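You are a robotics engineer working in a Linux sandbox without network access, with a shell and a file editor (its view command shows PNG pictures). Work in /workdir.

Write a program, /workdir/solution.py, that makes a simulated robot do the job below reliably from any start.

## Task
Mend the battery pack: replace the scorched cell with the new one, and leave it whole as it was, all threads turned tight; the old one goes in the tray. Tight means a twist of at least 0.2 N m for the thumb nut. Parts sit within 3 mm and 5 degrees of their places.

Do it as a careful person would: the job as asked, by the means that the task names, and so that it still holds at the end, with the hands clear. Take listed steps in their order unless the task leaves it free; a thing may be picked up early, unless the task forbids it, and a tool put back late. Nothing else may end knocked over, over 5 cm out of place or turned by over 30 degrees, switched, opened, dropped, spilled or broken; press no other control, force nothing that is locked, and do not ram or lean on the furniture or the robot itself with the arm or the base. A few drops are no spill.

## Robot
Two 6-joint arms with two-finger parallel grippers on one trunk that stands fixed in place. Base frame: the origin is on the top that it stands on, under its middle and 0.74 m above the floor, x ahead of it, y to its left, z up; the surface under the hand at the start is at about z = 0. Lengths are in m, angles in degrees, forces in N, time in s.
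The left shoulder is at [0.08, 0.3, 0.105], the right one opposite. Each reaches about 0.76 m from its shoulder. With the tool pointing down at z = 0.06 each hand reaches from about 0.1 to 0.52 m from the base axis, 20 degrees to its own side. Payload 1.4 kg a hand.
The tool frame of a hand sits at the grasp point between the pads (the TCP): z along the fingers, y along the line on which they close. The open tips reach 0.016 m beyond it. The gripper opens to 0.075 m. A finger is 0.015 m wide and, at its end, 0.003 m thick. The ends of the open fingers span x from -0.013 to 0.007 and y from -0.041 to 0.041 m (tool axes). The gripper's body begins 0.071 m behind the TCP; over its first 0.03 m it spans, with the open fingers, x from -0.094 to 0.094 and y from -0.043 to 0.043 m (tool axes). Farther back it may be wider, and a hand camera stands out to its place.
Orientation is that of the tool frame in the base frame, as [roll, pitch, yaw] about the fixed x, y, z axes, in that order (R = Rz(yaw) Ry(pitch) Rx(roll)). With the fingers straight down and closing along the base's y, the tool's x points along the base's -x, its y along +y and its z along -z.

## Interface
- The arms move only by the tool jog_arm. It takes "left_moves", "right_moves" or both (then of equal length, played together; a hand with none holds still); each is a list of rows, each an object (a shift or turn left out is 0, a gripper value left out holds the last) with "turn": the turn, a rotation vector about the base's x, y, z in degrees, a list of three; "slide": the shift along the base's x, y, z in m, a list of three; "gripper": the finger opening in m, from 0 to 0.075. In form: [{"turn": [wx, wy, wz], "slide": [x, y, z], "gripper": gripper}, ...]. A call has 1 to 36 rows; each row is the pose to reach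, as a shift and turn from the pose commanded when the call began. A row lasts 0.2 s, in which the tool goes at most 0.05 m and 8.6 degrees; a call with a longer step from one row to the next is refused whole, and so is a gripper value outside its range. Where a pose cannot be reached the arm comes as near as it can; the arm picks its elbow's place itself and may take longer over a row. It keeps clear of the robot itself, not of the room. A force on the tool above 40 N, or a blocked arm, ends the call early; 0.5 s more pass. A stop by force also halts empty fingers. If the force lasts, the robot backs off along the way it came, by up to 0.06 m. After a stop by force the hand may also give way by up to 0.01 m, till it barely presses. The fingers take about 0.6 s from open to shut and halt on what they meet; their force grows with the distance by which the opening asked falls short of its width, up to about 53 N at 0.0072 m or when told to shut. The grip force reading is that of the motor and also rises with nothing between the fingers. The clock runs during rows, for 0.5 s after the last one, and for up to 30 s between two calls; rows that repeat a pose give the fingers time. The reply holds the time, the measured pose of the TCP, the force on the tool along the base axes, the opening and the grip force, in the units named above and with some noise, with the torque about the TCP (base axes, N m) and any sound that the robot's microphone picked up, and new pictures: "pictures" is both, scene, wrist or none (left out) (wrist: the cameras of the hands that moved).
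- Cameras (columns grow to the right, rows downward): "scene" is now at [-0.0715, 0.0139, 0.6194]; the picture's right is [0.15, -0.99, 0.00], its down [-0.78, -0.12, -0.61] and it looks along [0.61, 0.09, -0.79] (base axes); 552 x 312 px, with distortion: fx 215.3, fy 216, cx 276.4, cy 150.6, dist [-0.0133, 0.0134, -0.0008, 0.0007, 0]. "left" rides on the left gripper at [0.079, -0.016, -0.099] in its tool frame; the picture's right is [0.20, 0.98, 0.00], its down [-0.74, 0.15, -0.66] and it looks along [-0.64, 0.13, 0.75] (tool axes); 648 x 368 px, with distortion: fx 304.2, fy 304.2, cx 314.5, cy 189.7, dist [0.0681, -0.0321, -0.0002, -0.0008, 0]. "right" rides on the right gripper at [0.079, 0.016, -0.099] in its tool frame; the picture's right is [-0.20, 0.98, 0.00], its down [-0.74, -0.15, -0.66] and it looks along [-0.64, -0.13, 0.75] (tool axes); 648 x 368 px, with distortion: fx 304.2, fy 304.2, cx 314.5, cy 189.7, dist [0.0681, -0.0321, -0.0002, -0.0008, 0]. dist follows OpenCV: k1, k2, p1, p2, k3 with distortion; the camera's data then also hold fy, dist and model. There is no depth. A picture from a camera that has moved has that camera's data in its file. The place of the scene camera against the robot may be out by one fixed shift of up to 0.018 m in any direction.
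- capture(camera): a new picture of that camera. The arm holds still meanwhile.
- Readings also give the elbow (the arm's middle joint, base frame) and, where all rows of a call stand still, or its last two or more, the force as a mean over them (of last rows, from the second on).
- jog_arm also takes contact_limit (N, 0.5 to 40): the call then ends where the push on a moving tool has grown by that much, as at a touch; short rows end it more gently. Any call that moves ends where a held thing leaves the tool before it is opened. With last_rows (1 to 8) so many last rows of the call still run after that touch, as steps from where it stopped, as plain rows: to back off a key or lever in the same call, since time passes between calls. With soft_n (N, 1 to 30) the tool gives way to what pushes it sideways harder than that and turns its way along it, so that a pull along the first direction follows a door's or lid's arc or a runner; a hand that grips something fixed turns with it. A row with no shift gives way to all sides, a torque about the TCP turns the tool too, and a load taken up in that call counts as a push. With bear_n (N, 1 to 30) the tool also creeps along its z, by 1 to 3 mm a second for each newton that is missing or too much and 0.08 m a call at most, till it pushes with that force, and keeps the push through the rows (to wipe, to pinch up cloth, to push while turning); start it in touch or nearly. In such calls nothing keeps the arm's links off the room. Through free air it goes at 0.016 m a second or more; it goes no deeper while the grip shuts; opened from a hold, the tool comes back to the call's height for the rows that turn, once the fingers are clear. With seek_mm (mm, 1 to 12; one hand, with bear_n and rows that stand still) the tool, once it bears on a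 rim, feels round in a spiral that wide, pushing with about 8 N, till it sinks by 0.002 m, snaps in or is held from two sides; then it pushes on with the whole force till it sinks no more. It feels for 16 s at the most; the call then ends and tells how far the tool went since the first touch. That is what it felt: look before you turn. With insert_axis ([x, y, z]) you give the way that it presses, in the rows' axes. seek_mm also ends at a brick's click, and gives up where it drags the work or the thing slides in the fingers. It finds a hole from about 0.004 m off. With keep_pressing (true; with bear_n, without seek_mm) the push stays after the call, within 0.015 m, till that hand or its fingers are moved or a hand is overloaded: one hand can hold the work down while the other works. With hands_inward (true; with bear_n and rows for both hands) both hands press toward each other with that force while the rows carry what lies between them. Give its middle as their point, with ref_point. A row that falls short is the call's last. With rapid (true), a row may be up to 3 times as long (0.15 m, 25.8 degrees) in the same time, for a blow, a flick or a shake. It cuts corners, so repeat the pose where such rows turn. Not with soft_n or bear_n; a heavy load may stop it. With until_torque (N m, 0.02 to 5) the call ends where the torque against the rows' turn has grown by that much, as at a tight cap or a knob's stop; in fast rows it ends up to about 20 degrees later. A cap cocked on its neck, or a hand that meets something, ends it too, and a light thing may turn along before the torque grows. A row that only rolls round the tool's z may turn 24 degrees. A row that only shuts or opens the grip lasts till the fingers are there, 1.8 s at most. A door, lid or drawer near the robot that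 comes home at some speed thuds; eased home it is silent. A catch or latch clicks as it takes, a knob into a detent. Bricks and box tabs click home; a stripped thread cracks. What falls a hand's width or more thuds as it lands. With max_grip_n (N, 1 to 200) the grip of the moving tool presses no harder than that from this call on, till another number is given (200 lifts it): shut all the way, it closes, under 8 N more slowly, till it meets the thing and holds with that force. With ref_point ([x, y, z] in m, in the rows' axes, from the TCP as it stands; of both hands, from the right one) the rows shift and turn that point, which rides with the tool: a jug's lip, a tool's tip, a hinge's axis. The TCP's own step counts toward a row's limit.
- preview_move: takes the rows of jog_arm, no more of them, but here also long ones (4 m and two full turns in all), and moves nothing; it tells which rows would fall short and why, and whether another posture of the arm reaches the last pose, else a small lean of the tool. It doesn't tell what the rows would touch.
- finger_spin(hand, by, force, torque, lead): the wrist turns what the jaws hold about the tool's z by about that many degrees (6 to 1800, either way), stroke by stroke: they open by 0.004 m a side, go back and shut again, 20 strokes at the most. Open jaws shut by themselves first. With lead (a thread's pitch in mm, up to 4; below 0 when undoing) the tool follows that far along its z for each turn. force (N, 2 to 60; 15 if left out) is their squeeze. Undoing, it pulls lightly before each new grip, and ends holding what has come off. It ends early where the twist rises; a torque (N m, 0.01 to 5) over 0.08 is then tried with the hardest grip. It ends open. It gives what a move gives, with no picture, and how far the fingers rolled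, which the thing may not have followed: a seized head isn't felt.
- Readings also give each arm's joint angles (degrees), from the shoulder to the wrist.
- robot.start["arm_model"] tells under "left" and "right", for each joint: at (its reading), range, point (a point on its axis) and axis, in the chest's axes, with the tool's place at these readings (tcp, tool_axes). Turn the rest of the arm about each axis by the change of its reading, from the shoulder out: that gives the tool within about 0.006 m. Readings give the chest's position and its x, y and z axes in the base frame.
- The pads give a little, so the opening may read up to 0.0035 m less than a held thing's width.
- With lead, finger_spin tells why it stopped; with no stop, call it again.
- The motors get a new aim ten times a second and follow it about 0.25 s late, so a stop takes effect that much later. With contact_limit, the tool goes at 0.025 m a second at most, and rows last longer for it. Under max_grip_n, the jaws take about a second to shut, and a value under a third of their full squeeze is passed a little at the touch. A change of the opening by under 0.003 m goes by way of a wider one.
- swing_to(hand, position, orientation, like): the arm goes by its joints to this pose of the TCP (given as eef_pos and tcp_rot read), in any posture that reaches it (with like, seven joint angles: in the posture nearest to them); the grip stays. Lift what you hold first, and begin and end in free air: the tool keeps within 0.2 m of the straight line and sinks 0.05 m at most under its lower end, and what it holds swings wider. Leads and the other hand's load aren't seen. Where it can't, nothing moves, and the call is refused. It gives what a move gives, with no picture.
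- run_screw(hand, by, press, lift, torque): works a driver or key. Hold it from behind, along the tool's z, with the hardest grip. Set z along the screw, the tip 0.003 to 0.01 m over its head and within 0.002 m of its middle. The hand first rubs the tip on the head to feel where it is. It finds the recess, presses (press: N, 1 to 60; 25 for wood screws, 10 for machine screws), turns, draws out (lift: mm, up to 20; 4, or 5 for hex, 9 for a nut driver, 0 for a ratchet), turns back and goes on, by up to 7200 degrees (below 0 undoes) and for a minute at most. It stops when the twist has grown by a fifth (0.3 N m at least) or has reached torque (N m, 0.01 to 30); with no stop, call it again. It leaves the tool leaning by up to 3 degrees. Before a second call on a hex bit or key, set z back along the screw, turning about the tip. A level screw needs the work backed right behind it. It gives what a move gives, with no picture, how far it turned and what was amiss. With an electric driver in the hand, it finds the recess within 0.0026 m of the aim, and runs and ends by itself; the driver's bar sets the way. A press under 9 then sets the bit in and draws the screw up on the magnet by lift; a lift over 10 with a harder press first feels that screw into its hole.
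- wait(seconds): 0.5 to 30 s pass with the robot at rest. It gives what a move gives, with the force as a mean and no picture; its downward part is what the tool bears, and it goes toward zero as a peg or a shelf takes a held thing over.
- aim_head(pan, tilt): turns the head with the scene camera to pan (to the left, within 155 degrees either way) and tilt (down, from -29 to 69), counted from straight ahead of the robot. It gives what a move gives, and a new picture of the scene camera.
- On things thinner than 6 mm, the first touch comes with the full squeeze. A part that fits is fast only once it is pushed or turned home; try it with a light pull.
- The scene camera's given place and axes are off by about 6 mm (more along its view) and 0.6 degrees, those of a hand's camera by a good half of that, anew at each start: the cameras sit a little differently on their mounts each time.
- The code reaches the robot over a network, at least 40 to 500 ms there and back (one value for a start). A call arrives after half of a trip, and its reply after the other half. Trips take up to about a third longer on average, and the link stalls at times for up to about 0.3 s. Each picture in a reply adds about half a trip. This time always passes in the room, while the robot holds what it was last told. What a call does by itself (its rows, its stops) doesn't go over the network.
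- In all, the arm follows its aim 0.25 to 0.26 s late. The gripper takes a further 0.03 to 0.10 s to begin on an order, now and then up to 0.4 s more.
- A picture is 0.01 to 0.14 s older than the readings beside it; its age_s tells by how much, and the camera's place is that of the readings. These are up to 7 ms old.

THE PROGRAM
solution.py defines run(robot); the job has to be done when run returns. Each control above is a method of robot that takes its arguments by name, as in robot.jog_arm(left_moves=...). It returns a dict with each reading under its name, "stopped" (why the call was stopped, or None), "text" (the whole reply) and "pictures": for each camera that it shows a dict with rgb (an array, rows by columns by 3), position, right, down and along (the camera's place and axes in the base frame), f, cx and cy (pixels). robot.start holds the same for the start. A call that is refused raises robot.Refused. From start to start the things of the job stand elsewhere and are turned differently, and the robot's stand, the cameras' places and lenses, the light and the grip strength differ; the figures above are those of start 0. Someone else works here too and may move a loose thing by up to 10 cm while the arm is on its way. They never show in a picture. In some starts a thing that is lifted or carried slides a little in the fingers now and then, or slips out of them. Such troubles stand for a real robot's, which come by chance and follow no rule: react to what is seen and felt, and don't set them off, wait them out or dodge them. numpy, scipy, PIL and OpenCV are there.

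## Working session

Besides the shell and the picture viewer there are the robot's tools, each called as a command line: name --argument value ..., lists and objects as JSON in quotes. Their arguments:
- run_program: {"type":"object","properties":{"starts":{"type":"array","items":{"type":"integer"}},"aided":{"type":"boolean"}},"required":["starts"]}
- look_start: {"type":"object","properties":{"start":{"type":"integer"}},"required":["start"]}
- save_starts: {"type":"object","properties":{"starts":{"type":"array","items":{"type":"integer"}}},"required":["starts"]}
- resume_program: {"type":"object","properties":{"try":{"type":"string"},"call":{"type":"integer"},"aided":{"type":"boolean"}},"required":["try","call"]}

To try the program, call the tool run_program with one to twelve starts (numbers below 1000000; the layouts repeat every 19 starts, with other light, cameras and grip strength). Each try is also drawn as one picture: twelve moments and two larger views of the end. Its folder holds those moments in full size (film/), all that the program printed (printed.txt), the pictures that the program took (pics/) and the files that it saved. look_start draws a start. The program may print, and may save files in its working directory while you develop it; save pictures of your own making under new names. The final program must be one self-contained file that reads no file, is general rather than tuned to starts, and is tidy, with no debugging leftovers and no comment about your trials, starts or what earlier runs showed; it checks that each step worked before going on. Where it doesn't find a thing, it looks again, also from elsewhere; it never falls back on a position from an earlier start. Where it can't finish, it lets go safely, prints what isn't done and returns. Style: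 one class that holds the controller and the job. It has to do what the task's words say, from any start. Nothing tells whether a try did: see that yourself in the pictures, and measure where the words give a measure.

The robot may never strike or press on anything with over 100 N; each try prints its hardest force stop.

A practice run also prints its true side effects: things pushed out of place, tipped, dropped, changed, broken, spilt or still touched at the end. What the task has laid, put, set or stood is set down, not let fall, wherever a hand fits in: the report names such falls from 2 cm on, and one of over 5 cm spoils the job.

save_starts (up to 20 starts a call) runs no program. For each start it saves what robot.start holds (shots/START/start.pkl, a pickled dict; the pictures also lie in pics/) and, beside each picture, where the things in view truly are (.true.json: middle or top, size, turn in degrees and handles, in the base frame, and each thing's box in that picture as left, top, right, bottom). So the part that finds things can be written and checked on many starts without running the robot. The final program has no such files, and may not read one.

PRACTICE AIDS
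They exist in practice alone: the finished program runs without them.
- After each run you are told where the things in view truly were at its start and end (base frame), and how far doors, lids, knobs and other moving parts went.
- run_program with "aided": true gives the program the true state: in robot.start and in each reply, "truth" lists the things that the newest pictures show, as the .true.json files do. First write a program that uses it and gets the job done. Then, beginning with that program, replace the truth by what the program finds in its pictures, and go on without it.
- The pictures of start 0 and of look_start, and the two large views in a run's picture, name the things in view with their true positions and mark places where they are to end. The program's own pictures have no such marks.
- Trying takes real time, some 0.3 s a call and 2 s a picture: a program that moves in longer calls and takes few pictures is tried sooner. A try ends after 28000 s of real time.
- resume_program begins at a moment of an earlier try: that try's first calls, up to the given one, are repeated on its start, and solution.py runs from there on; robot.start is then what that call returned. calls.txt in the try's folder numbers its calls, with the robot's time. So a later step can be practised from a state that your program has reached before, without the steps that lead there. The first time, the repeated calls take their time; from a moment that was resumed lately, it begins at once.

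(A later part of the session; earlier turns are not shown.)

run_program --starts '[50,51,52,53,54,55,56,57,58,59,60,61]' --aided false

```text
start 50: the program ran to its end; ended at 1228 s after 468 calls; force stops 0; side effects: none; picture: runs/041_start50/film.png
truly, at the start (base frame, m): pack base middle [0.261, -0.038, 0.047], turned -90.0 degrees; cell middle [0.261, -0.003, 0.038], turned -90.0 degrees; cell middle [0.365, 0.064, 0.033], turned 83.0 degrees; cell middle [0.261, -0.072, 0.038], turned -90.0 degrees; cell middle [0.261, -0.095, 0.038], turned -90.0 degrees; cell spacer middle [0.261, -0.038, 0.067], turned -90.0 degrees; contact board middle [0.261, -0.038, 0.081], turned -90.0 degrees; thumb nut middle [0.26, 0.044, 0.083], turned -90.0 degrees; thumb nut middle [0.261, -0.12, 0.083], turned -90.0 degrees; pack scrap top [0.552, 0.156, 0.004], turned -135.0 degrees; cell holder middle [0.502, 0.29, 0.012], turned -135.0 degrees; tray middle [0.552, 0.156, 0.018], turned -135.0 degrees; leaflet middle [0.558, -0.124, 0.133], turned -136.0 degrees
truly, at the end (base frame, m): pack base middle [0.265, -0.037, 0.047], turned -90.0 degrees; cell middle [0.265, 0.02, 0.038], turned -90.0 degrees; cell middle [0.265, -0.003, 0.038], turned -90.0 degrees; cell middle [0.265, -0.026, 0.038], turned -89.0 degrees; cell middle [0.265, -0.049, 0.038], turned 49.0 degrees; cell middle [0.265, -0.072, 0.038], turned -90.0 degrees; cell middle [0.265, -0.094, 0.038], turned -90.0 degrees; cell spacer middle [0.265, -0.037, 0.067], turned -90.0 degrees; contact board middle [0.265, -0.037, 0.081], turned -90.0 degrees; thumb nut middle [0.265, 0.045, 0.083], turned 175.0 degrees; thumb nut middle [0.265, -0.119, 0.083], turned -47.0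 degrees; leaflet middle [0.558, -0.124, 0.133], turned -136.0 degrees; tray middle [0.552, 0.156, 0.018], turned -135.0 degrees; cell holder middle [0.502, 0.29, 0.012], turned -135.0 degrees
The pack is mended.

start 51: the program ran to its end; ended at 1390 s after 480 calls; force stops 0; side effects: none; picture: runs/041_start51/film.png
truly, at the start (base frame, m): pack base middle [0.455, -0.243, 0.047], turned -58.0 degrees; cell middle [0.425, -0.194, 0.038], turned -58.0 degrees; cell middle [0.437, -0.213, 0.038], turned -58.0 degrees; cell middle [0.449, -0.233, 0.038], turned -58.0 degrees; cell middle [0.332, -0.163, 0.033], turned -51.0 degrees; cell middle [0.474, -0.272, 0.038], turned -58.0 degrees; cell middle [0.486, -0.292, 0.038], turned -58.0 degrees; cell spacer middle [0.455, -0.243, 0.067], turned -58.0 degrees; contact board middle [0.455, -0.243, 0.081], turned -58.0 degrees; thumb nut middle [0.412, -0.173, 0.083], turned -58.0 degrees; thumb nut middle [0.498, -0.313, 0.083], turned -58.0 degrees; scorched cell middle [0.461, -0.253, 0.038], turned -58.0 degrees; pack scrap top [0.339, 0.057, 0.004], turned -45.0 degrees; tray middle [0.339, 0.057, 0.018], turned -45.0 degrees; leaflet middle [0.641, -0.12, 0.133], turned -48.0 degrees; cell holder middle [0.205, 0.007, 0.012], turned -45.0 degrees
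truly, at the end (base frame, m): pack base middle [0.456, -0.242, 0.047], turned -58.0 degrees; cell middle [0.426, -0.194, 0.038], turned -58.0 degrees; cell middle [0.438, -0.213, 0.038], turned -58.0 degrees; cell middle [0.45, -0.233, 0.038], turned -58.0 degrees; cell middle [0.462, -0.252, 0.038], turned -69.0 degrees; cell middle [0.474, -0.272, 0.038], turned -59.0 degrees; cell middle [0.486, -0.291, 0.038], turned -59.0 degrees; cell spacer middle [0.456, -0.242, 0.067], turned -58.0 degrees; contact board middle [0.456, -0.242, 0.081], turned -58.0 degrees; thumb nut middle [0.413, -0.172, 0.083], turned 121.0 degrees; thumb nut middle [0.499, -0.312, 0.083], turned -39.0 degrees; scorched cell middle [0.339, 0.055, 0.037], turned -6.0 degrees; pack scrap top [0.339, 0.057, 0.004], turned -45.0 degrees; tray middle [0.339, 0.057, 0.018], turned -45.0 degrees; leaflet middle [0.641, -0.12, 0.133], turned -48.0 degrees; cell holder middle [0.205, 0.007, 0.012], turned -45.0 degrees
The pack is mended.

start 52: the program ran to its end; ended at 1281 s after 444 calls; force stops 0; side effects: none; picture: runs/041_start52/film.png
truly, at the start (base frame, m): pack base middle [0.439, -0.197, 0.047], turned -21.0 degrees; cell middle [0.386, -0.176, 0.038], turned -21.0 degrees; cell middle [0.407, -0.185, 0.038], turned -21.0 degrees; cell middle [0.429, -0.193, 0.038], turned -21.0 degrees; cell middle [0.245, -0.172, 0.033], turned -71.0 degrees; cell middle [0.472, -0.209, 0.038], turned -21.0 degrees; cell spacer middle [0.439, -0.197, 0.067], turned -21.0 degrees; contact board middle [0.439, -0.197, 0.081], turned -21.0 degrees; thumb nut middle [0.363, -0.168, 0.083], turned -21.0 degrees; thumb nut middle [0.516, -0.226, 0.083], turned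 -21.0 degrees; scorched cell middle [0.45, -0.201, 0.038], turned -21.0 degrees; pack scrap top [0.343, 0.001, 0.004], turned 133.0 degrees; tray middle [0.343, 0.001, 0.018], turned 133.0 degrees; cell holder middle [0.205, 0.007, 0.012], turned -45.0 degrees; leaflet middle [0.729, -0.099, 0.133], turned -38.0 degrees
truly, at the end (base frame, m): pack base middle [0.441, -0.197, 0.047], turned -22.0 degrees; cell middle [0.388, -0.176, 0.038], turned -22.0 degrees; cell middle [0.409, -0.185, 0.038], turned -21.0 degrees; cell middle [0.431, -0.193, 0.038], turned -21.0 degrees; cell middle [0.452, -0.201, 0.038], turned 132.0 degrees; cell middle [0.473, -0.21, 0.038], turned -22.0 degrees; cell middle [0.494, -0.218, 0.038], turned -22.0 degrees; cell spacer middle [0.441, -0.197, 0.067], turned -22.0 degrees; contact board middle [0.441, -0.197, 0.081], turned -22.0 degrees; thumb nut middle [0.365, -0.167, 0.083], turned -136.0 degrees; thumb nut middle [0.517, -0.227, 0.083], turned 84.0 degrees; scorched cell middle [0.335, 0.003, 0.037], turned 165.0 degrees; pack scrap top [0.343, 0.001, 0.004], turned 133.0 degrees; tray middle [0.343, 0.001, 0.018], turned 133.0 degrees; cell holder middle [0.205, 0.007, 0.012], turned -45.0 degrees; leaflet middle [0.729, -0.099, 0.133], turned -38.0 degrees
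The pack is mended.

start 53: the program ran to its end; ended at 1418 s after 456 calls; force stops 0; side effects: none; picture: runs/041_start53/film.png
truly, at the start (base frame, m): pack base middle [0.303, -0.221, 0.047], turned -42.0 degrees; cell middle [0.317, -0.057, 0.033], turned 15.0 degrees; cell spacer middle [0.303, -0.221, 0.067], turned -42.0 degrees; contact board middle [0.303, -0.221, 0.081], turned -42.0 degrees; thumb nut middle [0.243, -0.166, 0.083], turned -42.0 degrees; thumb nut middle [0.364, -0.276, 0.083], turned -42.0 degrees; pack scrap top [0.407, -0.159, 0.004], turned 127.0 degrees; tray middle [0.407, -0.159, 0.018], turned 127.0 degrees; cell holder middle [0.134, 0.007, 0.012], turned -45.0 degrees; leaflet middle [0.652, -0.07, 0.133], turned -44.0 degrees
truly, at the end (base frame, m): pack base middle [0.308, -0.227, 0.047], turned -47.0 degrees; cell middle [0.269, -0.185, 0.038], turned -47.0 degrees; cell middle [0.284, -0.202, 0.038], turned -46.0 degrees; cell middle [0.3, -0.219, 0.038], turned -46.0 degrees; cell middle [0.316, -0.236, 0.038], turned -164.0 degrees; cell middle [0.332, -0.253, 0.038], turned -46.0 degrees; cell middle [0.347, -0.269, 0.038], turned -46.0 degrees; cell spacer middle [0.308, -0.227, 0.067], turned -47.0 degrees; contact board middle [0.307, -0.227, 0.081], turned -47.0 degrees; thumb nut middle [0.252, -0.167, 0.083], turned -177.0 degrees; thumb nut middle [0.364, -0.287, 0.083], turned 123.0 degrees; scorched cell middle [0.413, -0.158, 0.037], turned 126.0 degrees; pack scrap top [0.414, -0.157, 0.004], turned 123.0 degrees; tray middle [0.414, -0.157, 0.018], turned 123.0 degrees; cell holder middle [0.134, 0.007, 0.012], turned -45.0 degrees; leaflet middle [0.652, -0.07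, 0.133], turned -44.0 degrees
The pack is mended.

start 54: the program ran to its end; ended at 1160 s after 411 calls; force stops 0; side effects: none; picture: runs/041_start54/film.png
truly, at the start (base frame, m): pack base middle [0.293, -0.233, 0.047], turned -94.0 degrees; cell middle [0.297, -0.176, 0.038], turned -94.0 degrees; cell middle [0.295, -0.199, 0.038], turned -94.0 degrees; cell middle [0.294, -0.222, 0.038], turned -94.0 degrees; cell middle [0.427, -0.178, 0.033], turned 152.0 degrees; cell middle [0.291, -0.268, 0.038], turned -94.0 degrees; cell middle [0.289, -0.291, 0.038], turned -94.0 degrees; cell spacer middle [0.293, -0.233, 0.067], turned -94.0 degrees; contact board middle [0.293, -0.233, 0.081], turned -94.0 degrees; thumb nut middle [0.299, -0.151, 0.083], turned -94.0 degrees; thumb nut middle [0.288, -0.315, 0.083], turned -94.0 degrees; scorched cell middle [0.292, -0.245, 0.038], turned -94.0 degrees; pack scrap top [0.339, 0.057, 0.004], turned -45.0 degrees; tray middle [0.339, 0.057, 0.018], turned -45.0 degrees; cell holder middle [0.205, 0.007, 0.012], turned -45.0 degrees; leaflet middle [0.703, -0.17, 0.133], turned -53.0 degrees
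truly, at the end (base frame, m): pack base middle [0.294, -0.234, 0.047], turned -94.0 degrees; cell middle [0.297, -0.177, 0.038], turned -94.0 degrees; cell middle [0.296, -0.2, 0.038], turned -94.0 degrees; cell middle [0.295, -0.223, 0.038], turned -94.0 degrees; cell middle [0.293, -0.246, 0.038], turned 21.0 degrees; cell middle [0.292, -0.269, 0.038], turned -93.0 degrees; cell middle [0.29, -0.291, 0.038], turned -93.0 degrees; cell spacer middle [0.294, -0.234, 0.067], turned -94.0 degrees; contact board middle [0.294, -0.234, 0.081], turned -94.0 degrees; thumb nut middle [0.299, -0.152, 0.083], turned 102.0 degrees; thumb nut middle [0.289, -0.316, 0.083], turned 108.0 degrees; scorched cell middle [0.351, 0.044, 0.037], turned -15.0 degrees; pack scrap top [0.339, 0.057, 0.004], turned -45.0 degrees; tray middle [0.339, 0.057, 0.018], turned -45.0 degrees; cell holder middle [0.205, 0.007, 0.012], turned -45.0 degrees; leaflet middle [0.703, -0.17, 0.133], turned -53.0 degrees
The pack is mended.

start 55: the program ran to its end; ended at 1323 s after 473 calls; force stops 3, the hardest at 40 N; side effects: none; picture: runs/041_start55/film.png
truly, at the start (base frame, m): pack base middle [0.385, -0.178, 0.047], turned -141.0 degrees; cell middle [0.43, -0.142, 0.038], turned -141.0 degrees; cell middle [0.412, -0.157, 0.038], turned -141.0 degrees; cell middle [0.394, -0.171, 0.038], turned -141.0 degrees; cell middle [0.258, -0.152, 0.033], turned -74.0 degrees; cell middle [0.358, -0.2, 0.038], turned -141.0 degrees; cell middle [0.34, -0.214, 0.038], turned -141.0 degrees; cell spacer middle [0.385, -0.178, 0.067], turned -141.0 degrees; contact board middle [0.385, -0.178, 0.081], turned -141.0 degrees; thumb nut middle [0.449, -0.127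, 0.083], turned -141.0 degrees; thumb nut middle [0.321, -0.23, 0.083], turned -141.0 degrees; scorched cell middle [0.376, -0.186, 0.038], turned -141.0 degrees; pack scrap top [0.43, 0.15, 0.004], turned -90.0 degrees; cell holder middle [0.3, 0.21, 0.012], turned -90.0 degrees; tray middle [0.43, 0.15, 0.018], turned -90.0 degrees; leaflet middle [0.602, -0.157, 0.133], turned -88.0 degrees
truly, at the end (base frame, m): pack base middle [0.387, -0.18, 0.047], turned -141.0 degrees; cell middle [0.431, -0.144, 0.038], turned -141.0 degrees; cell middle [0.413, -0.159, 0.038], turned -141.0 degrees; cell middle [0.395, -0.173, 0.038], turned -141.0 degrees; cell middle [0.378, -0.187, 0.038], turned -175.0 degrees; cell middle [0.359, -0.202, 0.038], turned -141.0 degrees; cell middle [0.341, -0.216, 0.038], turned -141.0 degrees; cell spacer middle [0.386, -0.18, 0.067], turned -141.0 degrees; contact board middle [0.387, -0.18, 0.081], turned -141.0 degrees; thumb nut middle [0.451, -0.129, 0.083], turned 25.0 degrees; thumb nut middle [0.323, -0.232, 0.083], turned -1.0 degrees; scorched cell middle [0.433, 0.159, 0.037], turned 30.0 degrees; pack scrap top [0.43, 0.15, 0.004], turned -90.0 degrees; cell holder middle [0.3, 0.21, 0.012], turned -90.0 degrees; tray middle [0.43, 0.15, 0.018], turned -90.0 degrees; leaflet middle [0.602, -0.157, 0.133], turned -88.0 degrees
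Trying again: the hand was stopped at a nut (stopped in row 9 (right h | Trying again: the hand was stopped at a nut (stopped in row 9 (right h | Trying again: the hand was stopped at a nut (stopped in row 9 (right h | The pack is mended.

start 56: the program ran to its end; ended at 48 s after 19 calls; force stops 0; side effects: none; picture: runs/041_start56/film.png
truly, at the start (base frame, m): pack base middle [0.332, -0.057, 0.047], turned -109.0 degrees; cell middle [0.336, -0.046, 0.038], turned -109.0 degrees; cell middle [0.411, 0.136, 0.033], turned -134.0 degrees; cell spacer middle [0.332, -0.057, 0.067], turned -109.0 degrees; contact board middle [0.332, -0.057, 0.081], turned -109.0 degrees; thumb nut middle [0.358, 0.021, 0.083], turned -109.0 degrees; thumb nut middle [0.306, -0.135, 0.083], turned -109.0 degrees; pack scrap top [0.552, 0.156, 0.004], turned -135.0 degrees; cell holder middle [0.502, 0.29, 0.012], turned -135.0 degrees; leaflet middle [0.466, -0.215, 0.133], turned -127.0 degrees; tray middle [0.552, 0.156, 0.018], turned -135.0 degrees
truly, at the end (base frame, m): pack base middle [0.332, -0.057, 0.047], turned -109.0 degrees; cell middle [0.35, -0.003, 0.038], turned -109.0 degrees; cell middle [0.343, -0.024, 0.038], turned -109.0 degrees; cell middle [0.336, -0.046, 0.038], turned -109.0 degrees; cell middle [0.411, 0.136, 0.033], turned -134.0 degrees; cell spacer middle [0.332, -0.057, 0.067], turned -109.0 degrees; contact board middle [0.332, -0.057, 0.081], turned -109.0 degrees; thumb nut middle [0.358, 0.021, 0.083], turned -109.0 degrees; thumb nut middle [0.306, -0.135, 0.083], turned -109.0 degrees; pack scrap top [0.552, 0.156, 0.004], turned -135.0 degrees; leaflet middle [0.466, -0.215, 0.133], turned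 -127.0 degrees; tray middle [0.552, 0.156, 0.018], turned -135.0 degrees; cell holder middle [0.502, 0.29, 0.012], turned -135.0 degrees
Trying again: there is no better place for the pack | Trying again: there is no better place for the pack | Trying again: there is no better place for the pack | Trying again: there is no better place for the pack | Stopped, as there is no better place for the pack. Not done: bring the

start 57: the program ran to its end; ended at 1307 s after 471 calls; force stops 0; side effects: none; picture: runs/041_start57/film.png
truly, at the start (base frame, m): pack base middle [0.35, -0.027, 0.047], turned -120.0 degrees; cell middle [0.378, 0.022, 0.038], turned -120.0 degrees; cell middle [0.367, 0.002, 0.038], turned -120.0 degrees; cell middle [0.355, -0.017, 0.038], turned -120.0 degrees; cell middle [0.472, 0.365, 0.033], turned -21.0 degrees; cell middle [0.332, -0.057, 0.038], turned -120.0 degrees; cell middle [0.321, -0.077, 0.038], turned -120.0 degrees; cell spacer middle [0.35, -0.027, 0.067], turned -120.0 degrees; contact board middle [0.35, -0.027, 0.081], turned -120.0 degrees; thumb nut middle [0.391, 0.044, 0.083], turned -120.0 degrees; thumb nut middle [0.309, -0.098, 0.083], turned -120.0 degrees; scorched cell middle [0.344, -0.037, 0.038], turned -120.0 degrees; pack scrap top [0.415, 0.207, 0.004], turned 18.0 degrees; tray middle [0.415, 0.207, 0.018], turned 18.0 degrees; cell holder middle [0.573, 0.361, 0.012], turned -135.0 degrees; leaflet middle [0.574, -0.082, 0.133], turned -143.0 degrees
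truly, at the end (base frame, m): pack base middle [0.35, -0.03, 0.047], turned -121.0 degrees; cell middle [0.379, 0.019, 0.038], turned -121.0 degrees; cell middle [0.367, -0.001, 0.038], turned -121.0 degrees; cell middle [0.356, -0.02, 0.038], turned -120.0 degrees; cell middle [0.344, -0.04, 0.038], turned -116.0 degrees; cell middle [0.333, -0.06, 0.038], turned -121.0 degrees; cell middle [0.321, -0.079, 0.038], turned -120.0 degrees; cell spacer middle [0.35, -0.03, 0.067], turned -121.0 degrees; contact board middle [0.35, -0.03, 0.081], turned -121.0 degrees; thumb nut middle [0.392, 0.04, 0.083], turned 94.0 degrees; thumb nut middle [0.308, -0.101, 0.083], turned 23.0 degrees; scorched cell middle [0.413, 0.204, 0.037], turned 18.0 degrees; pack scrap top [0.415, 0.207, 0.004], turned 18.0 degrees; leaflet middle [0.574, -0.082, 0.133], turned -143.0 degrees; tray middle [0.415, 0.207, 0.018], turned 18.0 degrees
The pack is mended.

start 58: the program ran to its end; ended at 1333 s after 492 calls; force stops 0; side effects: none; picture: runs/041_start58/film.png
truly, at the start (base frame, m): pack base middle [0.251, 0.069, 0.047], turned -133.0 degrees; cell middle [0.395, 0.194, 0.033], turned -62.0 degrees; cell spacer middle [0.251, 0.069, 0.067], turned -133.0 degrees; contact board middle [0.251, 0.069, 0.081], turned -133.0 degrees; thumb nut middle [0.306, 0.129, 0.083], turned -133.0 degrees; thumb nut middle [0.195, 0.008, 0.083], turned -133.0 degrees; pack scrap top [0.552, 0.297, 0.004], turned -135.0 degrees; tray middle [0.552, 0.297, 0.018], turned -135.0 degrees; cell holder middle [0.502, 0.431, 0.012], turned -135.0 degrees; leaflet middle [0.369, -0.055, 0.133], turned -140.0 degrees
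truly, at the end (base frame, m): pack base middle [0.277, 0.09, 0.047], turned -106.0 degrees; cell middle [0.293, 0.145, 0.039], turned -109.0 degrees; cell middle [0.287, 0.123, 0.039], turned -105.0 degrees; cell middle [0.281, 0.1, 0.039], turned -105.0 degrees; cell middle [0.268, 0.056, 0.039], turned -69.0 degrees; cell middle [0.501, 0.275, 0.037], turned -115.0 degrees; cell middle [0.262, 0.034, 0.039], turned -106.0 degrees; cell spacer middle [0.183, 0.17, 0.006], turned -122.0 degrees; contact board middle [0.184, 0.17, 0.02], turned -122.0 degrees; scorched cell middle [0.275, 0.078, 0.039], turned -109.0 degrees; leaflet middle [0.37, -0.056, 0.133], turned -140.0 degrees; tray middle [0.552, 0.297, 0.018], turned -135.0 degrees; cell holder middle [0.502, 0.431, 0.012], turned -135.0 degrees
Trying again: the new cell doesn't go in | Trying again: the lid doesn't go in | Trying again: the lid doesn't go in | Trying again: the lid doesn't go home | Trying again: the lid doesn't go home | Stopped, as the lid doesn't go home. Not done: fit the spacer and boar

start 59: the program ran to its end; ended at 1306 s after 459 calls; force stops 0; side effects: none; picture: runs/041_start59/film.png
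truly, at the start (base frame, m): pack base middle [0.406, -0.234, 0.047], turned -142.0 degrees; cell middle [0.451, -0.199, 0.038], turned -142.0 degrees; cell middle [0.433, -0.213, 0.038], turned -142.0 degrees; cell middle [0.415, -0.227, 0.038], turned -142.0 degrees; cell middle [0.13, -0.108, 0.033], turned 125.0 degrees; cell middle [0.379, -0.256, 0.038], turned -142.0 degrees; cell middle [0.36, -0.27, 0.038], turned -142.0 degrees; cell spacer middle [0.406, -0.234, 0.067], turned -142.0 degrees; contact board middle [0.406, -0.234, 0.081], turned -142.0 degrees; thumb nut middle [0.47, -0.184, 0.083], turned -142.0 degrees; thumb nut middle [0.341, -0.285, 0.083], turned -142.0 degrees; scorched cell middle [0.397, -0.242, 0.038], turned -142.0 degrees; pack scrap top [0.304, 0.021, 0.004], turned -45.0 degrees; tray middle [0.304, 0.021, 0.018], turned -45.0 degrees; cell holder middle [0.17, -0.028, 0.012], turned -45.0 degrees; leaflet middle [0.683, -0.121, 0.133], turned -58.0 degrees
truly, at the end (base frame, m): pack base middle [0.405, -0.236, 0.047], turned -142.0 degrees; cell middle [0.45, -0.199, 0.038], turned -140.0 degrees; cell middle [0.432, -0.214, 0.038], turned -140.0 degrees; cell middle [0.414, -0.228, 0.038], turned -140.0 degrees; cell middle [0.396, -0.242, 0.038], turned 179.0 degrees; cell middle [0.378, -0.257, 0.038], turned -141.0 degrees; cell middle [0.36, -0.271, 0.038], turned -141.0 degrees; cell spacer middle [0.405, -0.235, 0.067], turned -142.0 degrees; contact board middle [0.405, -0.235, 0.081], turned -142.0 degrees; thumb nut middle [0.47, -0.185, 0.083], turned 115.0 degrees; thumb nut middle [0.341, -0.287, 0.083], turned 1.0 degrees; scorched cell middle [0.302, 0.026, 0.037], turned 132.0 degrees; pack scrap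 top [0.304, 0.021, 0.004], turned -45.0 degrees; tray middle [0.304, 0.021, 0.018], turned -45.0 degrees; cell holder middle [0.17, -0.028, 0.012], turned -45.0 degrees; leaflet middle [0.683, -0.121, 0.133], turned -58.0 degrees
The pack is mended.

start 60: the program ran to its end; ended at 1356 s after 431 calls; force stops 0; side effects: none; picture: runs/041_start60/film.png
truly, at the start (base frame, m): pack base middle [0.347, -0.276, 0.047], turned -48.0 degrees; cell middle [0.329, -0.14, 0.033], turned 104.0 degrees; cell spacer middle [0.347, -0.276, 0.067], turned -48.0 degrees; contact board middle [0.347, -0.276, 0.081], turned -48.0 degrees; thumb nut middle [0.292, -0.215, 0.083], turned -48.0 degrees; thumb nut middle [0.402, -0.336, 0.083], turned -48.0 degrees; pack scrap top [0.304, 0.021, 0.004], turned -45.0 degrees; tray middle [0.304, 0.021, 0.018], turned -45.0 degrees; cell holder middle [0.17, -0.028, 0.012], turned -45.0 degrees; leaflet middle [0.706, -0.157, 0.133], turned -63.0 degrees
truly, at the end (base frame, m): pack base middle [0.353, -0.278, 0.047], turned -48.0 degrees; cell middle [0.315, -0.236, 0.038], turned -49.0 degrees; cell middle [0.33, -0.253, 0.038], turned -48.0 degrees; cell middle [0.345, -0.27, 0.038], turned -48.0 degrees; cell middle [0.361, -0.287, 0.038], turned 67.0 degrees; cell middle [0.376, -0.304, 0.038], turned -49.0 degrees; cell middle [0.391, -0.321, 0.038], turned -49.0 degrees; cell spacer middle [0.353, -0.278, 0.067], turned -48.0 degrees; contact board middle [0.353, -0.278, 0.081], turned -48.0 degrees; thumb nut middle [0.299, -0.217, 0.083], turned 156.0 degrees; thumb nut middle [0.407, -0.34, 0.083], turned -5.0 degrees; scorched cell middle [0.303, 0.021, 0.037], turned 163.0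 degrees; pack scrap top [0.304, 0.021, 0.004], turned -45.0 degrees; tray middle [0.304, 0.021, 0.018], turned -45.0 degrees; cell holder middle [0.17, -0.028, 0.012], turned -45.0 degrees; leaflet middle [0.706, -0.157, 0.133], turned -63.0 degrees
The pack is mended.

start 61: the program ran to its end; ended at 1240 s after 453 calls; force stops 0; side effects: none; picture: runs/041_start61/film.png
truly, at the start (base frame, m): pack base middle [0.426, -0.246, 0.047], turned -23.0 degrees; cell middle [0.373, -0.224, 0.038], turned -23.0 degrees; cell middle [0.394, -0.233, 0.038], turned -23.0 degrees; cell middle [0.415, -0.242, 0.038], turned -23.0 degrees; cell middle [0.245, -0.194, 0.033], turned 30.0 degrees; cell middle [0.458, -0.259, 0.038], turned -23.0 degrees; cell middle [0.479, -0.268, 0.038], turned -23.0 degrees; cell spacer middle [0.426, -0.246, 0.067], turned -23.0 degrees; contact board middle [0.426, -0.246, 0.081], turned -23.0 degrees; thumb nut middle [0.35, -0.214, 0.083], turned -23.0 degrees; thumb nut middle [0.501, -0.278, 0.083], turned -23.0 degrees; scorched cell middle [0.437, -0.251, 0.038], turned -23.0 degrees; pack scrap top [0.331, -0.008, 0.004], turned 125.0 degrees; tray middle [0.331, -0.008, 0.018], turned 125.0 degrees; cell holder middle [0.099, 0.042, 0.012], turned -45.0 degrees; leaflet middle [0.576, 0.035, 0.133], turned -46.0 degrees
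truly, at the end (base frame, m): pack base middle [0.425, -0.247, 0.047], turned -24.0 degrees; cell middle [0.372, -0.224, 0.038], turned -24.0 degrees; cell middle [0.393, -0.233, 0.038], turned -24.0 degrees; cell middle [0.414, -0.242, 0.038], turned -24.0 degrees; cell middle [0.435, -0.252, 0.038], turned -35.0 degrees; cell middle [0.456, -0.261, 0.038], turned -24.0 degrees; cell middle [0.477, -0.27, 0.038], turned -23.0 degrees; cell spacer middle [0.424, -0.247, 0.067], turned -24.0 degrees; contact board middle [0.425, -0.247, 0.081], turned -24.0 degrees; thumb nut middle [0.35, -0.214, 0.083], turned -70.0 degrees; thumb nut middle [0.5, -0.28, 0.083], turned 147.0 degrees; scorched cell middle [0.33, -0.007, 0.037], turned 124.0 degrees; pack scrap top [0.331, -0.008, 0.004], turned 125.0 degrees; tray middle [0.331, -0.008, 0.018], turned 125.0 degrees; cell holder middle [0.099, 0.042, 0.012], turned -45.0 degrees; leaflet middle [0.576, 0.035, 0.133], turned -46.0 degrees
Trying again: the pack can't be made out from the nut | The pack is mended.
```

```bash
cd /workdir && cat src/job.py | head -420
```

```text
    def fit_pack(self, view, guess, span):
        """The best of several fits of the pack to a picture; with a wide span it may have swung round the hand."""
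        def starts():
            yield guess
            if wide:
                yield from swung(guess, self.tool()[:3, 3], np.radians([-21, -7, -14, -28, 7, 16, 26]))
            yield search(view, shape, guess, span, np.arange(-2 - 3 * wide, 3 + 3 * wide) * 5 * DEG, self.load())[0]
            for x, y in ((8, 0), (-8, 0), (0, 8), (0, -8), (16, 0), (-16, 0)):
                yield guess @ shifted(x * MM, y * MM)

        wide = span > 0.03
        shape, doubt = self.pack_shape(), 3 * self.pack_doubt() + np.diag(spread(12, 12, 0, 0, 0, 5) ** 2)
        fits = (fit(view, shape, guess, doubt, self.load(), start=start) for start in starts())
        return best_of(fits, 0.7 if wide else 0.78)

    def watch_pack(self, span=0.015):
        """Takes a picture and learns from it where the pack is; gives the fit, or None if it isn't there."""
        view = self.look()
        if self.held:
            self.inspect(view)
        found = self.fit_pack(view, self.pack, span)
        expected = np.linalg.norm(difference(found.frame, self.pack) * [1, 1, 1, 0.1, 0.1, 0.1]) < 0.008
        if found.support < (0.43 if expected else 0.52) or found.count < 40:
            return None
        self.register(view, found)
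        return found

    def inspect(self, view):
        """Measures how the held thing sits in the fingers."""
        tool = self.tool()
        axes = np.kron(np.eye(2), tool[:3, :3])
        doubt = axes @ np.diag(spread(3, 0.4, 3, 0.5, 3, 0.5) ** 2) @ axes.T
        fits = (fit(view, self.held.shape, tool @ self.held.frame, doubt, self.scenery(),
                    start=tool @ shifted(z=slide * MM) @ self.held.frame) for slide in (0, -4, 4, 8))
        found = best_of(fits, 0.8)
        if found.support > 0.6 or found.count > 160:
            self.held.frame = inverse(tool) @ found.frame
        return found

    # ------------------------------------------------------------ finding things

    def survey(self):
        """Finds the things on the bench with the scene camera, keeping the best sight of each."""
        picture = self.call("capture", camera="scene")["pictures"]["scene"]
        view = develop(picture, camera_frame(picture))
        ball = np.stack(combine(*[[-0.036, 0.036]] * 3), -1)
        for side in ("left", "right"):
            foot = self.foot_of(side)
            frames = links(foot, backward(foot, self.read_tool(side)))
            chain = [foot * [1, 1, 0], *(frame[:3, 3] for frame in frames[1:5]), apply(frames[6], [-0.044, 0, -0.11])]
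            for begin, end in zip(chain, chain[1:]):
                hide(view, np.vstack([begin + ball, end + ball]), grey=True)
            hide(view, apply(frames[6], HULL[(HULL[:, 2] > -0.11) & (HULL[:, 0] < 0.02)]), grey=True)
        for name, shape in (("tray", TRAY), ("pack", self.pack_shape()), ("holder", HOLDER),
                            ("leaflet", LEAFLET), ("new cell", CELL)):
            if name == "leaflet":
                frame, _ = search(view, shape, flat(0.55, 0, -np.pi / 2) @ LEANING, 0.35, np.arange(-80, 81, 8) * DEG)
                frame, score = search(view, shape, frame, 0.025, np.arange(-6, 7, 2) * DEG)
            else:
                paint, rests = KINDS[name.split()[0]]
                frame, score = scan(view, shape, paint, rests[:1])
            if name not in self.surveyed or score > self.surveyed[name].score:
                self.surveyed[name] = Record(shape=shape, frame=frame, score=score)
            if self.surveyed[name].score > 0.3:
                cover(view, shape, self.surveyed[name].frame)

    def viewpoints(self, place, distance):
        """Tool frames from which the hand's camera sees a place from three sides; none if it is too far."""
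        yaw, lean, more = combine(np.arange(0, 360, 15) * DEG, np.arange(0, 41, 10) * DEG, [0, 0.03])
        tools = pose(place) @ downward(yaw, lean) @ shifted(0.02 + more, 0, -distance - more)
        room = self.rate(tools, rise=0)
        score = np.where(room > 0.005, room - 0.015 * lean - 0.1 * more, -1)
        roll = np.nan_to_num(self.joints_for(tools)[:, 5])
        return [tools[(score - 0.02 * abs(roll - wanted)).argmax()] for wanted in (0, -1.2, 1.2) if score.max() > -1]

    def roam(self, place, distance):
        """Yields pictures of a place from three sides, and then of the rest of the bench."""
        spots = np.stack(combine([0.15, 0.33, 0.51], np.arange(-0.45, 0.46, 0.18), [0.06]), -1)
        spots = spots[on_bench(*spots.T[:2])]
        for spot in [None, *spots[np.linalg.norm(spots - place, axis=1).argsort()]]:
            for tool in self.viewpoints(place, distance) if spot is None else self.viewpoints(spot, 0.1)[:1]:
                self.travel(tool, grip=None if self.held else 0.075)
                yield self.look(calibrate=not self.held)

    def seek_pack(self):
        """Finds the pack, and which way round it stands, from above it; gives the picture."""
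        for view in self.roam(self.on_pack(0, 60), 0.09):
            for wide in (False, True):
                guess = scan(view, self.pack_shape(), ORANGE if "lid" in self.fitted else TEAL,
                             [UPRIGHT])[0] if wide else self.pack
                found = max((self.fit_pack(view, guess @ turned(Z, turn), 0.05) for turn in (0, np.pi)),
                            key=lambda found: found.support)
                if found.support > 0.66 and found.count > 150:
                    self.pack = flat(*found.frame[:2, 3], heading(found.frame))
                    self.unsettle(0.03, 10)
                    self.register(view, found)
                    return view
        raise RuntimeError("the pack can't be found")

    def hover(self, goal, **options):
        """Takes the hand to goal(), a frame that depends on where the pack is seen."""
        for _ in range(3):
            aim = goal()
            self.travel(aim, **options)
            self.unsettle(0.001, 0.5)
            if not self.watch_pack():
                self.seek_pack()
            elif np.linalg.norm(goal()[:3, 3] - aim[:3, 3]) < 0.008:
                self.home = self.pack if self.home is None else self.home
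                return
        raise RuntimeError("the pack can't be made out from near by")

    def sight(self, view, name, span=0.025):
        """Seeks a loose thing in a picture, so far round its last place or, with no span, all over."""
        thing, others = self.things[name], self.scenery(name) + self.load()
        spins = span and thing.shape[:, 7].all() and abs(thing.frame[2, 2]) > 0.9
        if span:
            guesses = [thing.frame @ end for end in (UPRIGHT, FLIP)[:1 + (name == "new cell")]]
            guesses += [search(view, thing.shape, guess, span, [0] if spins else np.radians([-8, -4, 0, 4, 8]),
                               others)[0] for guess in guesses]
        else:
            for body in others:
                cover(view, *body)
            guesses = [scan(view, thing.shape, *KINDS[name.split()[0]])[0]]
        fits = [best_fit(view, thing.shape, guess, spread(8, 8, 1.5, 0.5, 0.5, 0.1 if spins else 5), others)
                for guess in guesses]
        found = max(fits, key=lambda found: found.support * (found.count > 25)
                    + search(view, thing.shape, found.frame, 2 * MM, others=others)[1])
        if found.support > 0.6 and found.count > 25:
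            thing.frame = found.frame
        return thing.frame is found.frame

    def locate(self, name):
        """Measures where a loose thing is; False if that is not where it was believed to be."""
        before, start, gap = self.things[name].frame, self.tool(), self.reading("finger_gap")
        near = self.sight(self.look(), name)
        if not (near or any(self.sight(view, name, None) for view in self.roam(before[:3, 3], 0.12))):
            raise RuntimeError(f"the {name} can't be found")
        now = self.things[name].frame
        if np.linalg.norm(now[:3, 3] - before[:3, 3]) > 0.008 or now[:3, 2] @ before[:3, 2] < 0.95:
            return False
        if not near:
            self.things[name].frame = pose(now[:3, 3], before[:3, :3])
            self.travel(start, grip=None if self.held else gap)
        return True

    def refine(self, name):
        """Corrects the place of a loose thing between the fingers, if a picture shows it well."""
        thing = self.things[name]
        found = best_fit(self.look(), thing.shape, thing.frame, spread(3, 3, 1.5, 0.5, 0.5, 1), self.scenery(name))
        if found.support > 0.6 and np.linalg.norm(difference(found.frame, thing.frame)[:3]) < 0.008:
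            thing.frame = found.frame
        return found

    def scorched_slot(self, view):
        """The one slot whose cell shows no colour of a sound one, if the picture tells."""
        pixels = np.argwhere(view.seen[::2, ::2])[:, ::-1] * 2.0
        depth, paint, _ = cast(view, [(self.pack_shape(), self.pack)], pixels)
        x, _, z = apply(inverse(self.pack), view.frame[:3, 3] + rays(view, pixels) * depth[:, None]).T / MM
        green = -sample(view.tone, pixels)[:, 1]
        sides = [green[(paint == TEAL) & (abs(x - slot) < 8) & (z > 33) & (z < 57)] for slot in SLOTS]
        colours = np.array([np.median(side) if len(side) > 15 else np.inf for side in sides])
        order = np.argsort(colours)
        return order[0] if colours[order[0]] < 0.15 and 0.3 < colours[order[1]] < np.inf else None

    # ------------------------------------------------------------ taking and setting down

    def on_pack(self, x, z):
        return apply(self.pack, np.stack(np.broadcast_arrays(x, 0, z), -1) * MM)

    def berth(self, name):
        """Where a part sits in the pack, as x and z, and how far above that it first catches; in mm."""
        if name.startswith("nut"):
            return POSTS[int(name[-1])], NUT_SEAT + THREAD, STUD_TOP - NUT_SEAT - THREAD
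        return (0, LID_SEAT, STUD_TOP - LID_SEAT) if name == "lid" else (SLOTS[self.slot], CELL_SEAT, SOCKET)

    def seat(self, name):
        return pose(self.on_pack(*self.berth(name)[:2]), self.pack[:3, :3])

    def hold(self, name, shape, frame):
        """Shuts the fingers on a thing that lies between them."""
        gap = self.grip(0, 40)
        if abs(gap + 0.0015 - 2 * bounds(shape)[0, 3]) > 0.004:
            raise RuntimeError(f"the fingers missed the {name}")
        self.things.pop(name, None)
        self.fitted.pop(name, None)
        self.held = Record(name=name, shape=shape, frame=inverse(self.tool()) @ frame, gap=gap)
        self.held.frame[1, 3] = 0

    def note_let_go(self):
        """Notes where the thing that has left the fingers will be: in its seat, or on the bench below."""
        name, shape, frame = self.held.name, self.held.shape, self.tool() @ self.held.frame
        x, z, mouth = self.berth(name)
        off = difference(frame, self.seat(name))[:3] / MM
        if np.hypot(*off[:2]) < 5 and off[2] < mouth - 2:
            self.fitted[name] = lifted(shape, x, z)
        else:
            self.things[name] = Record(shape=shape, frame=flat(*frame[:2, 3], heading(frame)) @ resting(shape, UPRIGHT))
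        self.held = None

    def lose(self):
        self.lost = self.held.name
        self.note_let_go()
        raise RuntimeError(f"the {self.lost} slipped out of the fingers")

    def release(self, wider=0.012):
        if self.held:
            self.note_let_go()
        self.grip(min(0.075, self.reading("finger_gap") + wider))

    def rise(self, height, **options):
        self.move(self.eased(raised(self.tool(), height)), **options)

    def pick(self, name, grasps, ignore=()):
        """Picks a loose thing up by the grasp that has most room; False if none has any."""
        def above(tool):
            clear = apply(thing.frame, skin(thing.shape))[:, 2].max() - apply(tool, HULL)[:, 2].min()
            return self.eased(raised(tool, clear + 0.022))

        thing = self.things[name]
        spins = ALL_ROUND if thing.shape[:, 7].all() else ALL_ROUND[:1]
        for _ in range(4):
            tools = (thing.frame @ spins[:, None] @ grasps).reshape(-1, 4, 4)
            slant = abs(tools[:, 2, 1])
            score = np.where(slant < 0.3, self.rate(tools, [name, *ignore], 0.04), -1)
            effort = np.abs(np.nan_to_num(self.joints_for(tools)) - self.joints()).max(1)
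            best = next((k for k in np.argsort(0.002 * effort + 0.1 * slant - score)
                         if score[k] > 0.004 and slack(self.joints_for(above(tools[k]))) > 0), None)
            if best is None:
                return False
            thing.frame, chosen = thing.frame @ spins[best // len(grasps)], grasps[best % len(grasps)]
            self.travel(above(tools[best]), grip=2 * bounds(thing.shape)[0, 3] + 0.02)
            if self.locate(name):
                self.move(raised(thing.frame @ chosen, 0.01))
                self.refine(name)
                self.move(thing.frame @ chosen, pace=0.005)
                self.settle(thing.frame @ chosen, MM, 1)
                self.hold(name, thing.shape, thing.frame)
                return True
        raise RuntimeError(f"the {name} doesn't stay where it is seen")

    def fetch(self, name, grasps, makeshifts):
        """Picks a thing up by one of the grasps, if need be after moving it by a makeshift one, or the pack off it."""
        for _ in range(3):
            if self.pick(name, grasps):
                return
            if self.pick(name, makeshifts) or self.pick(name, makeshifts, ["nut 0", "nut 1"]):
                self.park(grasps)
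            elif self.apart_from(name, self.pack[None])[0] < 0.06:
                self.shift_pack(name)
        raise RuntimeError(f"the hand can't get at the {name}")

    def bench_place(self, tilt, *later):
        """A free place of the bench for the held thing, tilted so, that also suits one of each later set of grasps."""
        x, y, yaw = combine(np.arange(0.1, 0.48, 0.02), np.arange(-0.42, 0.43, 0.02), np.arange(0, 360, 20) * DEG)
        out = np.hypot(x - self.foot[0], y - self.foot[1])
        usable = on_bench(x, y) & (out > 0.17) & (out < 0.39)
        places = flat(x, y, yaw)[usable] @ resting(self.held.shape, tilt)
        apart = self.room(places, skin(self.held.shape))
        score = 0.7 * apart
        for grasps in [[inverse(self.held.frame)], *later]:
            left = score > 0
            score[left] = np.minimum(score[left], np.max([self.rate(places[left] @ tool) for tool in grasps], axis=0))
        if score.max() <= 0:
            raise RuntimeError(f"there is no room for the {self.held.name}")
        way = np.linalg.norm(places[:, :3, 3] - self.tool()[:3, 3], axis=1)
        cramped = (0.22 - np.hypot(*places[:, :2, 3].T)).clip(0) + (abs(out[usable] - 0.29) - 0.06).clip(0)
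        return places[np.where(score > 0, score + 0.05 * apart.clip(0, 0.08) - 0.01 * way - 0.1 * cramped, -1).argmax()]

    def set_down(self, place, height=0.02, wider=0.014):
        """Brings the held thing to rest at a place, and opens the fingers."""
        self.travel(raised(place, height) @ inverse(self.held.frame))
        self.inspect(self.look())
        goal = place @ inverse(self.held.frame)
        self.move(raised(goal, -4 * MM), pace=0.004, touch=True)
        self.move(raised(self.tool(), -0.5 * MM), touch=True)
        name = self.held.name
        self.release(wider)
        self.things[name].frame = place

    def park(self, *later):
        """Sets the held thing down, as it hangs, on a free place of the bench."""
        axis = (self.tool() @ self.held.frame)[2, :3]
        tilt = turned(Y, np.round(np.arctan2(-axis[0], axis[2]) / (np.pi / 2)) * np.pi / 2)
        self.set_down(self.bench_place(tilt, *later))
        self.rise(0.04)

    def take(self, name, shape, grasps):
        """Grips a part that sits in the pack."""
        chosen = grasps[slack(self.joints_for(raised(self.seat(name) @ grasps, 0.035))).argmax()]
        self.hover(lambda: self.eased(raised(self.seat(name) @ chosen, 0.04)), grip=2 * bounds(shape)[0, 3] + 0.014)
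        self.move(raised(self.seat(name) @ chosen, 0.004))
        self.watch_pack()
        self.settle(self.seat(name) @ chosen)
        self.hold(name, shape, self.seat(name))

    def insert(self, turn):
        """Feels the held part, turned so, down into its seat, trying the likeliest spots first, and lets it go."""
        name = self.held.name
        goal, mouth = self.seat(name) @ turn @ inverse(self.held.frame), self.berth(name)[2] * MM
        across = np.arange(-4, 4.1, 0.25) * MM
        spots = np.stack(combine(across, across, [0], [0], [0], np.linspace(-1.5, 1.5, 13) * DEG), -1)
        chance = np.exp(-np.linalg.norm(spots * [1, 1, 0, 0, 0, 0.2], axis=1) / MM)
        scale = [1, 1, 0, 0, 0, 0.15 * (name == "lid")]
        for _ in range(12):
            aim = nudged(goal, spots[chance.argmax()])
            self.move(raised(aim, mouth + 4 * MM), pace=0.008)
            self.settle(raised(aim, mouth + 4 * MM), 0.5 * MM)
            self.move(raised(aim, mouth - 8 * MM), pace=0.003, touch=True)
            reached = difference(self.tool(), goal)
            if reached[2] < mouth - 4.5 * MM:
                break
            chance *= 1 - 0.95 * np.exp(-(np.linalg.norm((spots - reached) * scale, axis=1) / (1.1 * MM)) ** 4)
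        else:
            self.move(raised(aim, mouth + 8 * MM))
            raise RuntimeError(f"the {name} doesn't go in")
        goal = nudged(goal, reached * np.sign(scale))
        for sway in (2 * MM, 4 * MM, None):
            self.move(raised(goal, -5 * MM), pace=0.004, touch=True)
            if difference(self.tool(), goal)[2] < 3 * MM:
                self.move(raised(self.tool(), -MM), touch=True)
                return self.release()
            if sway:
                angle = np.arange(1, 17) * np.pi / 4
                ring = shifted(np.cos(angle) * sway, np.sin(angle) * sway) @ raised(self.tool(), -2 * MM)
                self.follow(self.joints_for(ring), touch=True)
        self.move(raised(self.tool(), mouth + 8 * MM - difference(self.tool(), goal)[2]), pace=0.005)
        raise RuntimeError(f"the {name} doesn't go home")

    # ------------------------------------------------------------ the whole pack

    def carry_plan(self, place):
        """The pack's way to a place: the best grasp for it, how far above that the fingers are clear, and the room."""
        step = difference(place, self.pack)
        way = np.array([nudged(self.pack, step * share) for share in np.linspace(0, 1, 9)])
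        apart = self.room(way, skin(BASE), ["pack"])
        height, leans, clear = (LID_SEAT + 5, np.arange(-20, 31, 10), 0.04) if "lid" in self.fitted else (23, [0], 0.07)
        lean, yaw, along = combine(leans, [0, 180], np.arange(-30, 31, 10))
        grasps = grasp(height, lean, yaw, along)
        tools = way[::2, None] @ grasps
        score = self.rate(tools.reshape(-1, 4, 4), ["pack"], clear - 0.005).reshape(5, -1).min(0)
        roll = np.nan_to_num(self.joints_for(tools)[..., 5])
        score[np.ptp(roll, axis=0) > np.pi] = -1
        best = (score.clip(None, 0.02) - 1e-4 * abs(lean) - 1.5e-4 * abs(along)).argmax()
        return grasps[best], clear, min(score[best], apart.min() - min(apart[0], apart[-1], 0.02) + 0.012)

    def carry_pack(self, place):
        """Takes the pack to a place: just clear of the bench while both nuts hold it together, else sliding."""
        chosen, clear, room = self.carry_plan(place)
        if room < 0.003:
            raise RuntimeError("there is no way to carry the pack")
        self.hover(lambda: self.eased(raised(self.pack @ chosen, clear)), grip=0.042)
        self.move(self.pack @ chosen, pace=0.008)
        self.settle(self.pack @ chosen, MM, 1)
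        if abs(self.grip(0) - 0.025) > 0.004:
            raise RuntimeError("the fingers missed the pack")
        chosen, lift = inverse(self.pack) @ self.tool(), 0.009 * (max(self.undone) < 100)
        try:
            if lift:
                self.rise(lift + 0.005, pace=0.004)
                self.settle(raised(self.pack @ chosen, lift), 2 * MM, 1)
            self.move(raised(place @ chosen, lift), pace=0.01)
            if lift:
                self.move(raised(place @ chosen, -0.007), pace=0.003, touch=True)
        finally:
            frame = self.tool() @ inverse(chosen)
            self.pack = flat(*frame[:2, 3], heading(frame))
            self.unsettle(0.005, 3)
        self.release()
        self.rise(clear - 0.005)
        if not self.watch_pack():
            self.seek_pack()

    def work_room(self, places):
        """For each place of the pack, the hand's room while it turns the nuts, and the pack's to slide round them."""
        passing = ["pack", "new cell", "lid", "nut 0", "nut 1"]
        score = np.full(len(places), np.inf)
        for x, turn in zip(*combine(POSTS, [-14, -28])):
            swung = places @ shifted(x * MM) @ turned(Z, turn * DEG) @ shifted(-x * MM)
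            score = np.minimum(score, self.room(swung, skin(BASE), passing) + 0.012)
        for x, roll in zip(*combine(POSTS, [0, -110, 110, -55, 55])):
            left = score > 0
            nuts = (places[left] @ shifted(x * MM, 0, (NUT_SEAT + 24) * MM))[:, :3, 3]
            score[left] = np.minimum(score[left], self.rate(self.over(nuts, roll * DEG), passing, 0.028))
        return score

    def apart_from(self, name, places):
        """How far a loose thing lies from the pack at each of these places."""
        thing = self.things[name]
        return distance(bounds(BASE), scatter(np.linalg.inv(places) @ thing.frame, skin(thing.shape))).min(-1)

    def shift_pack(self, *crowded):
        """Draws the pack to where the wrist can turn both nuts, and well off the loose things named."""
        x, y, turn = combine(*[np.arange(-0.2, 0.21, 0.02)] * 2, np.arange(-60, 61, 15) * DEG)
        places = flat(x + self.pack[0, 3], y + self.pack[1, 3], turn + heading(self.pack))
        ends = scatter(places, np.array([[-0.1, 0, 0], [0.1, 0, 0]]))
        score = np.min([self.work_room(places), self.room(places, skin(BASE), ["pack"]),
                        *(self.apart_from(name, places) - 0.045 for name in crowded)], axis=0).clip(None, 0.03)
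        score[~on_bench(ends[..., 0], ends[..., 1]).all(1)] = -1
        order = np.argsort(0.1 * np.hypot(x, y) + 0.008 * abs(turn) - score)
        for place in places[order[score[order] > 0.012]][:300]:
            if self.carry_plan(place)[2] > (0.004 if crowded else 0.008):
                return self.carry_pack(place)
        raise RuntimeError("there is no better place for the pack")

    def bring_pack_near(self, enough=0.017):
        if self.work_room(self.pack[None])[0] < enough:
            self.shift_pack()

    def put_pack_back(self):
        if np.linalg.norm(difference(self.home, self.pack) * [1, 1, 0, 0, 0, 0.1]) > 0.012:
            self.carry_pack(self.home)

    # ------------------------------------------------------------ the cells

    def stand_up(self, name):
        """Gets a cell to stand on the bench with its frame upright; an inverted one is laid down on the way."""
        for _ in range(4):
            up = self.things[name].frame[2, 2]
            if up > 0.7:
```

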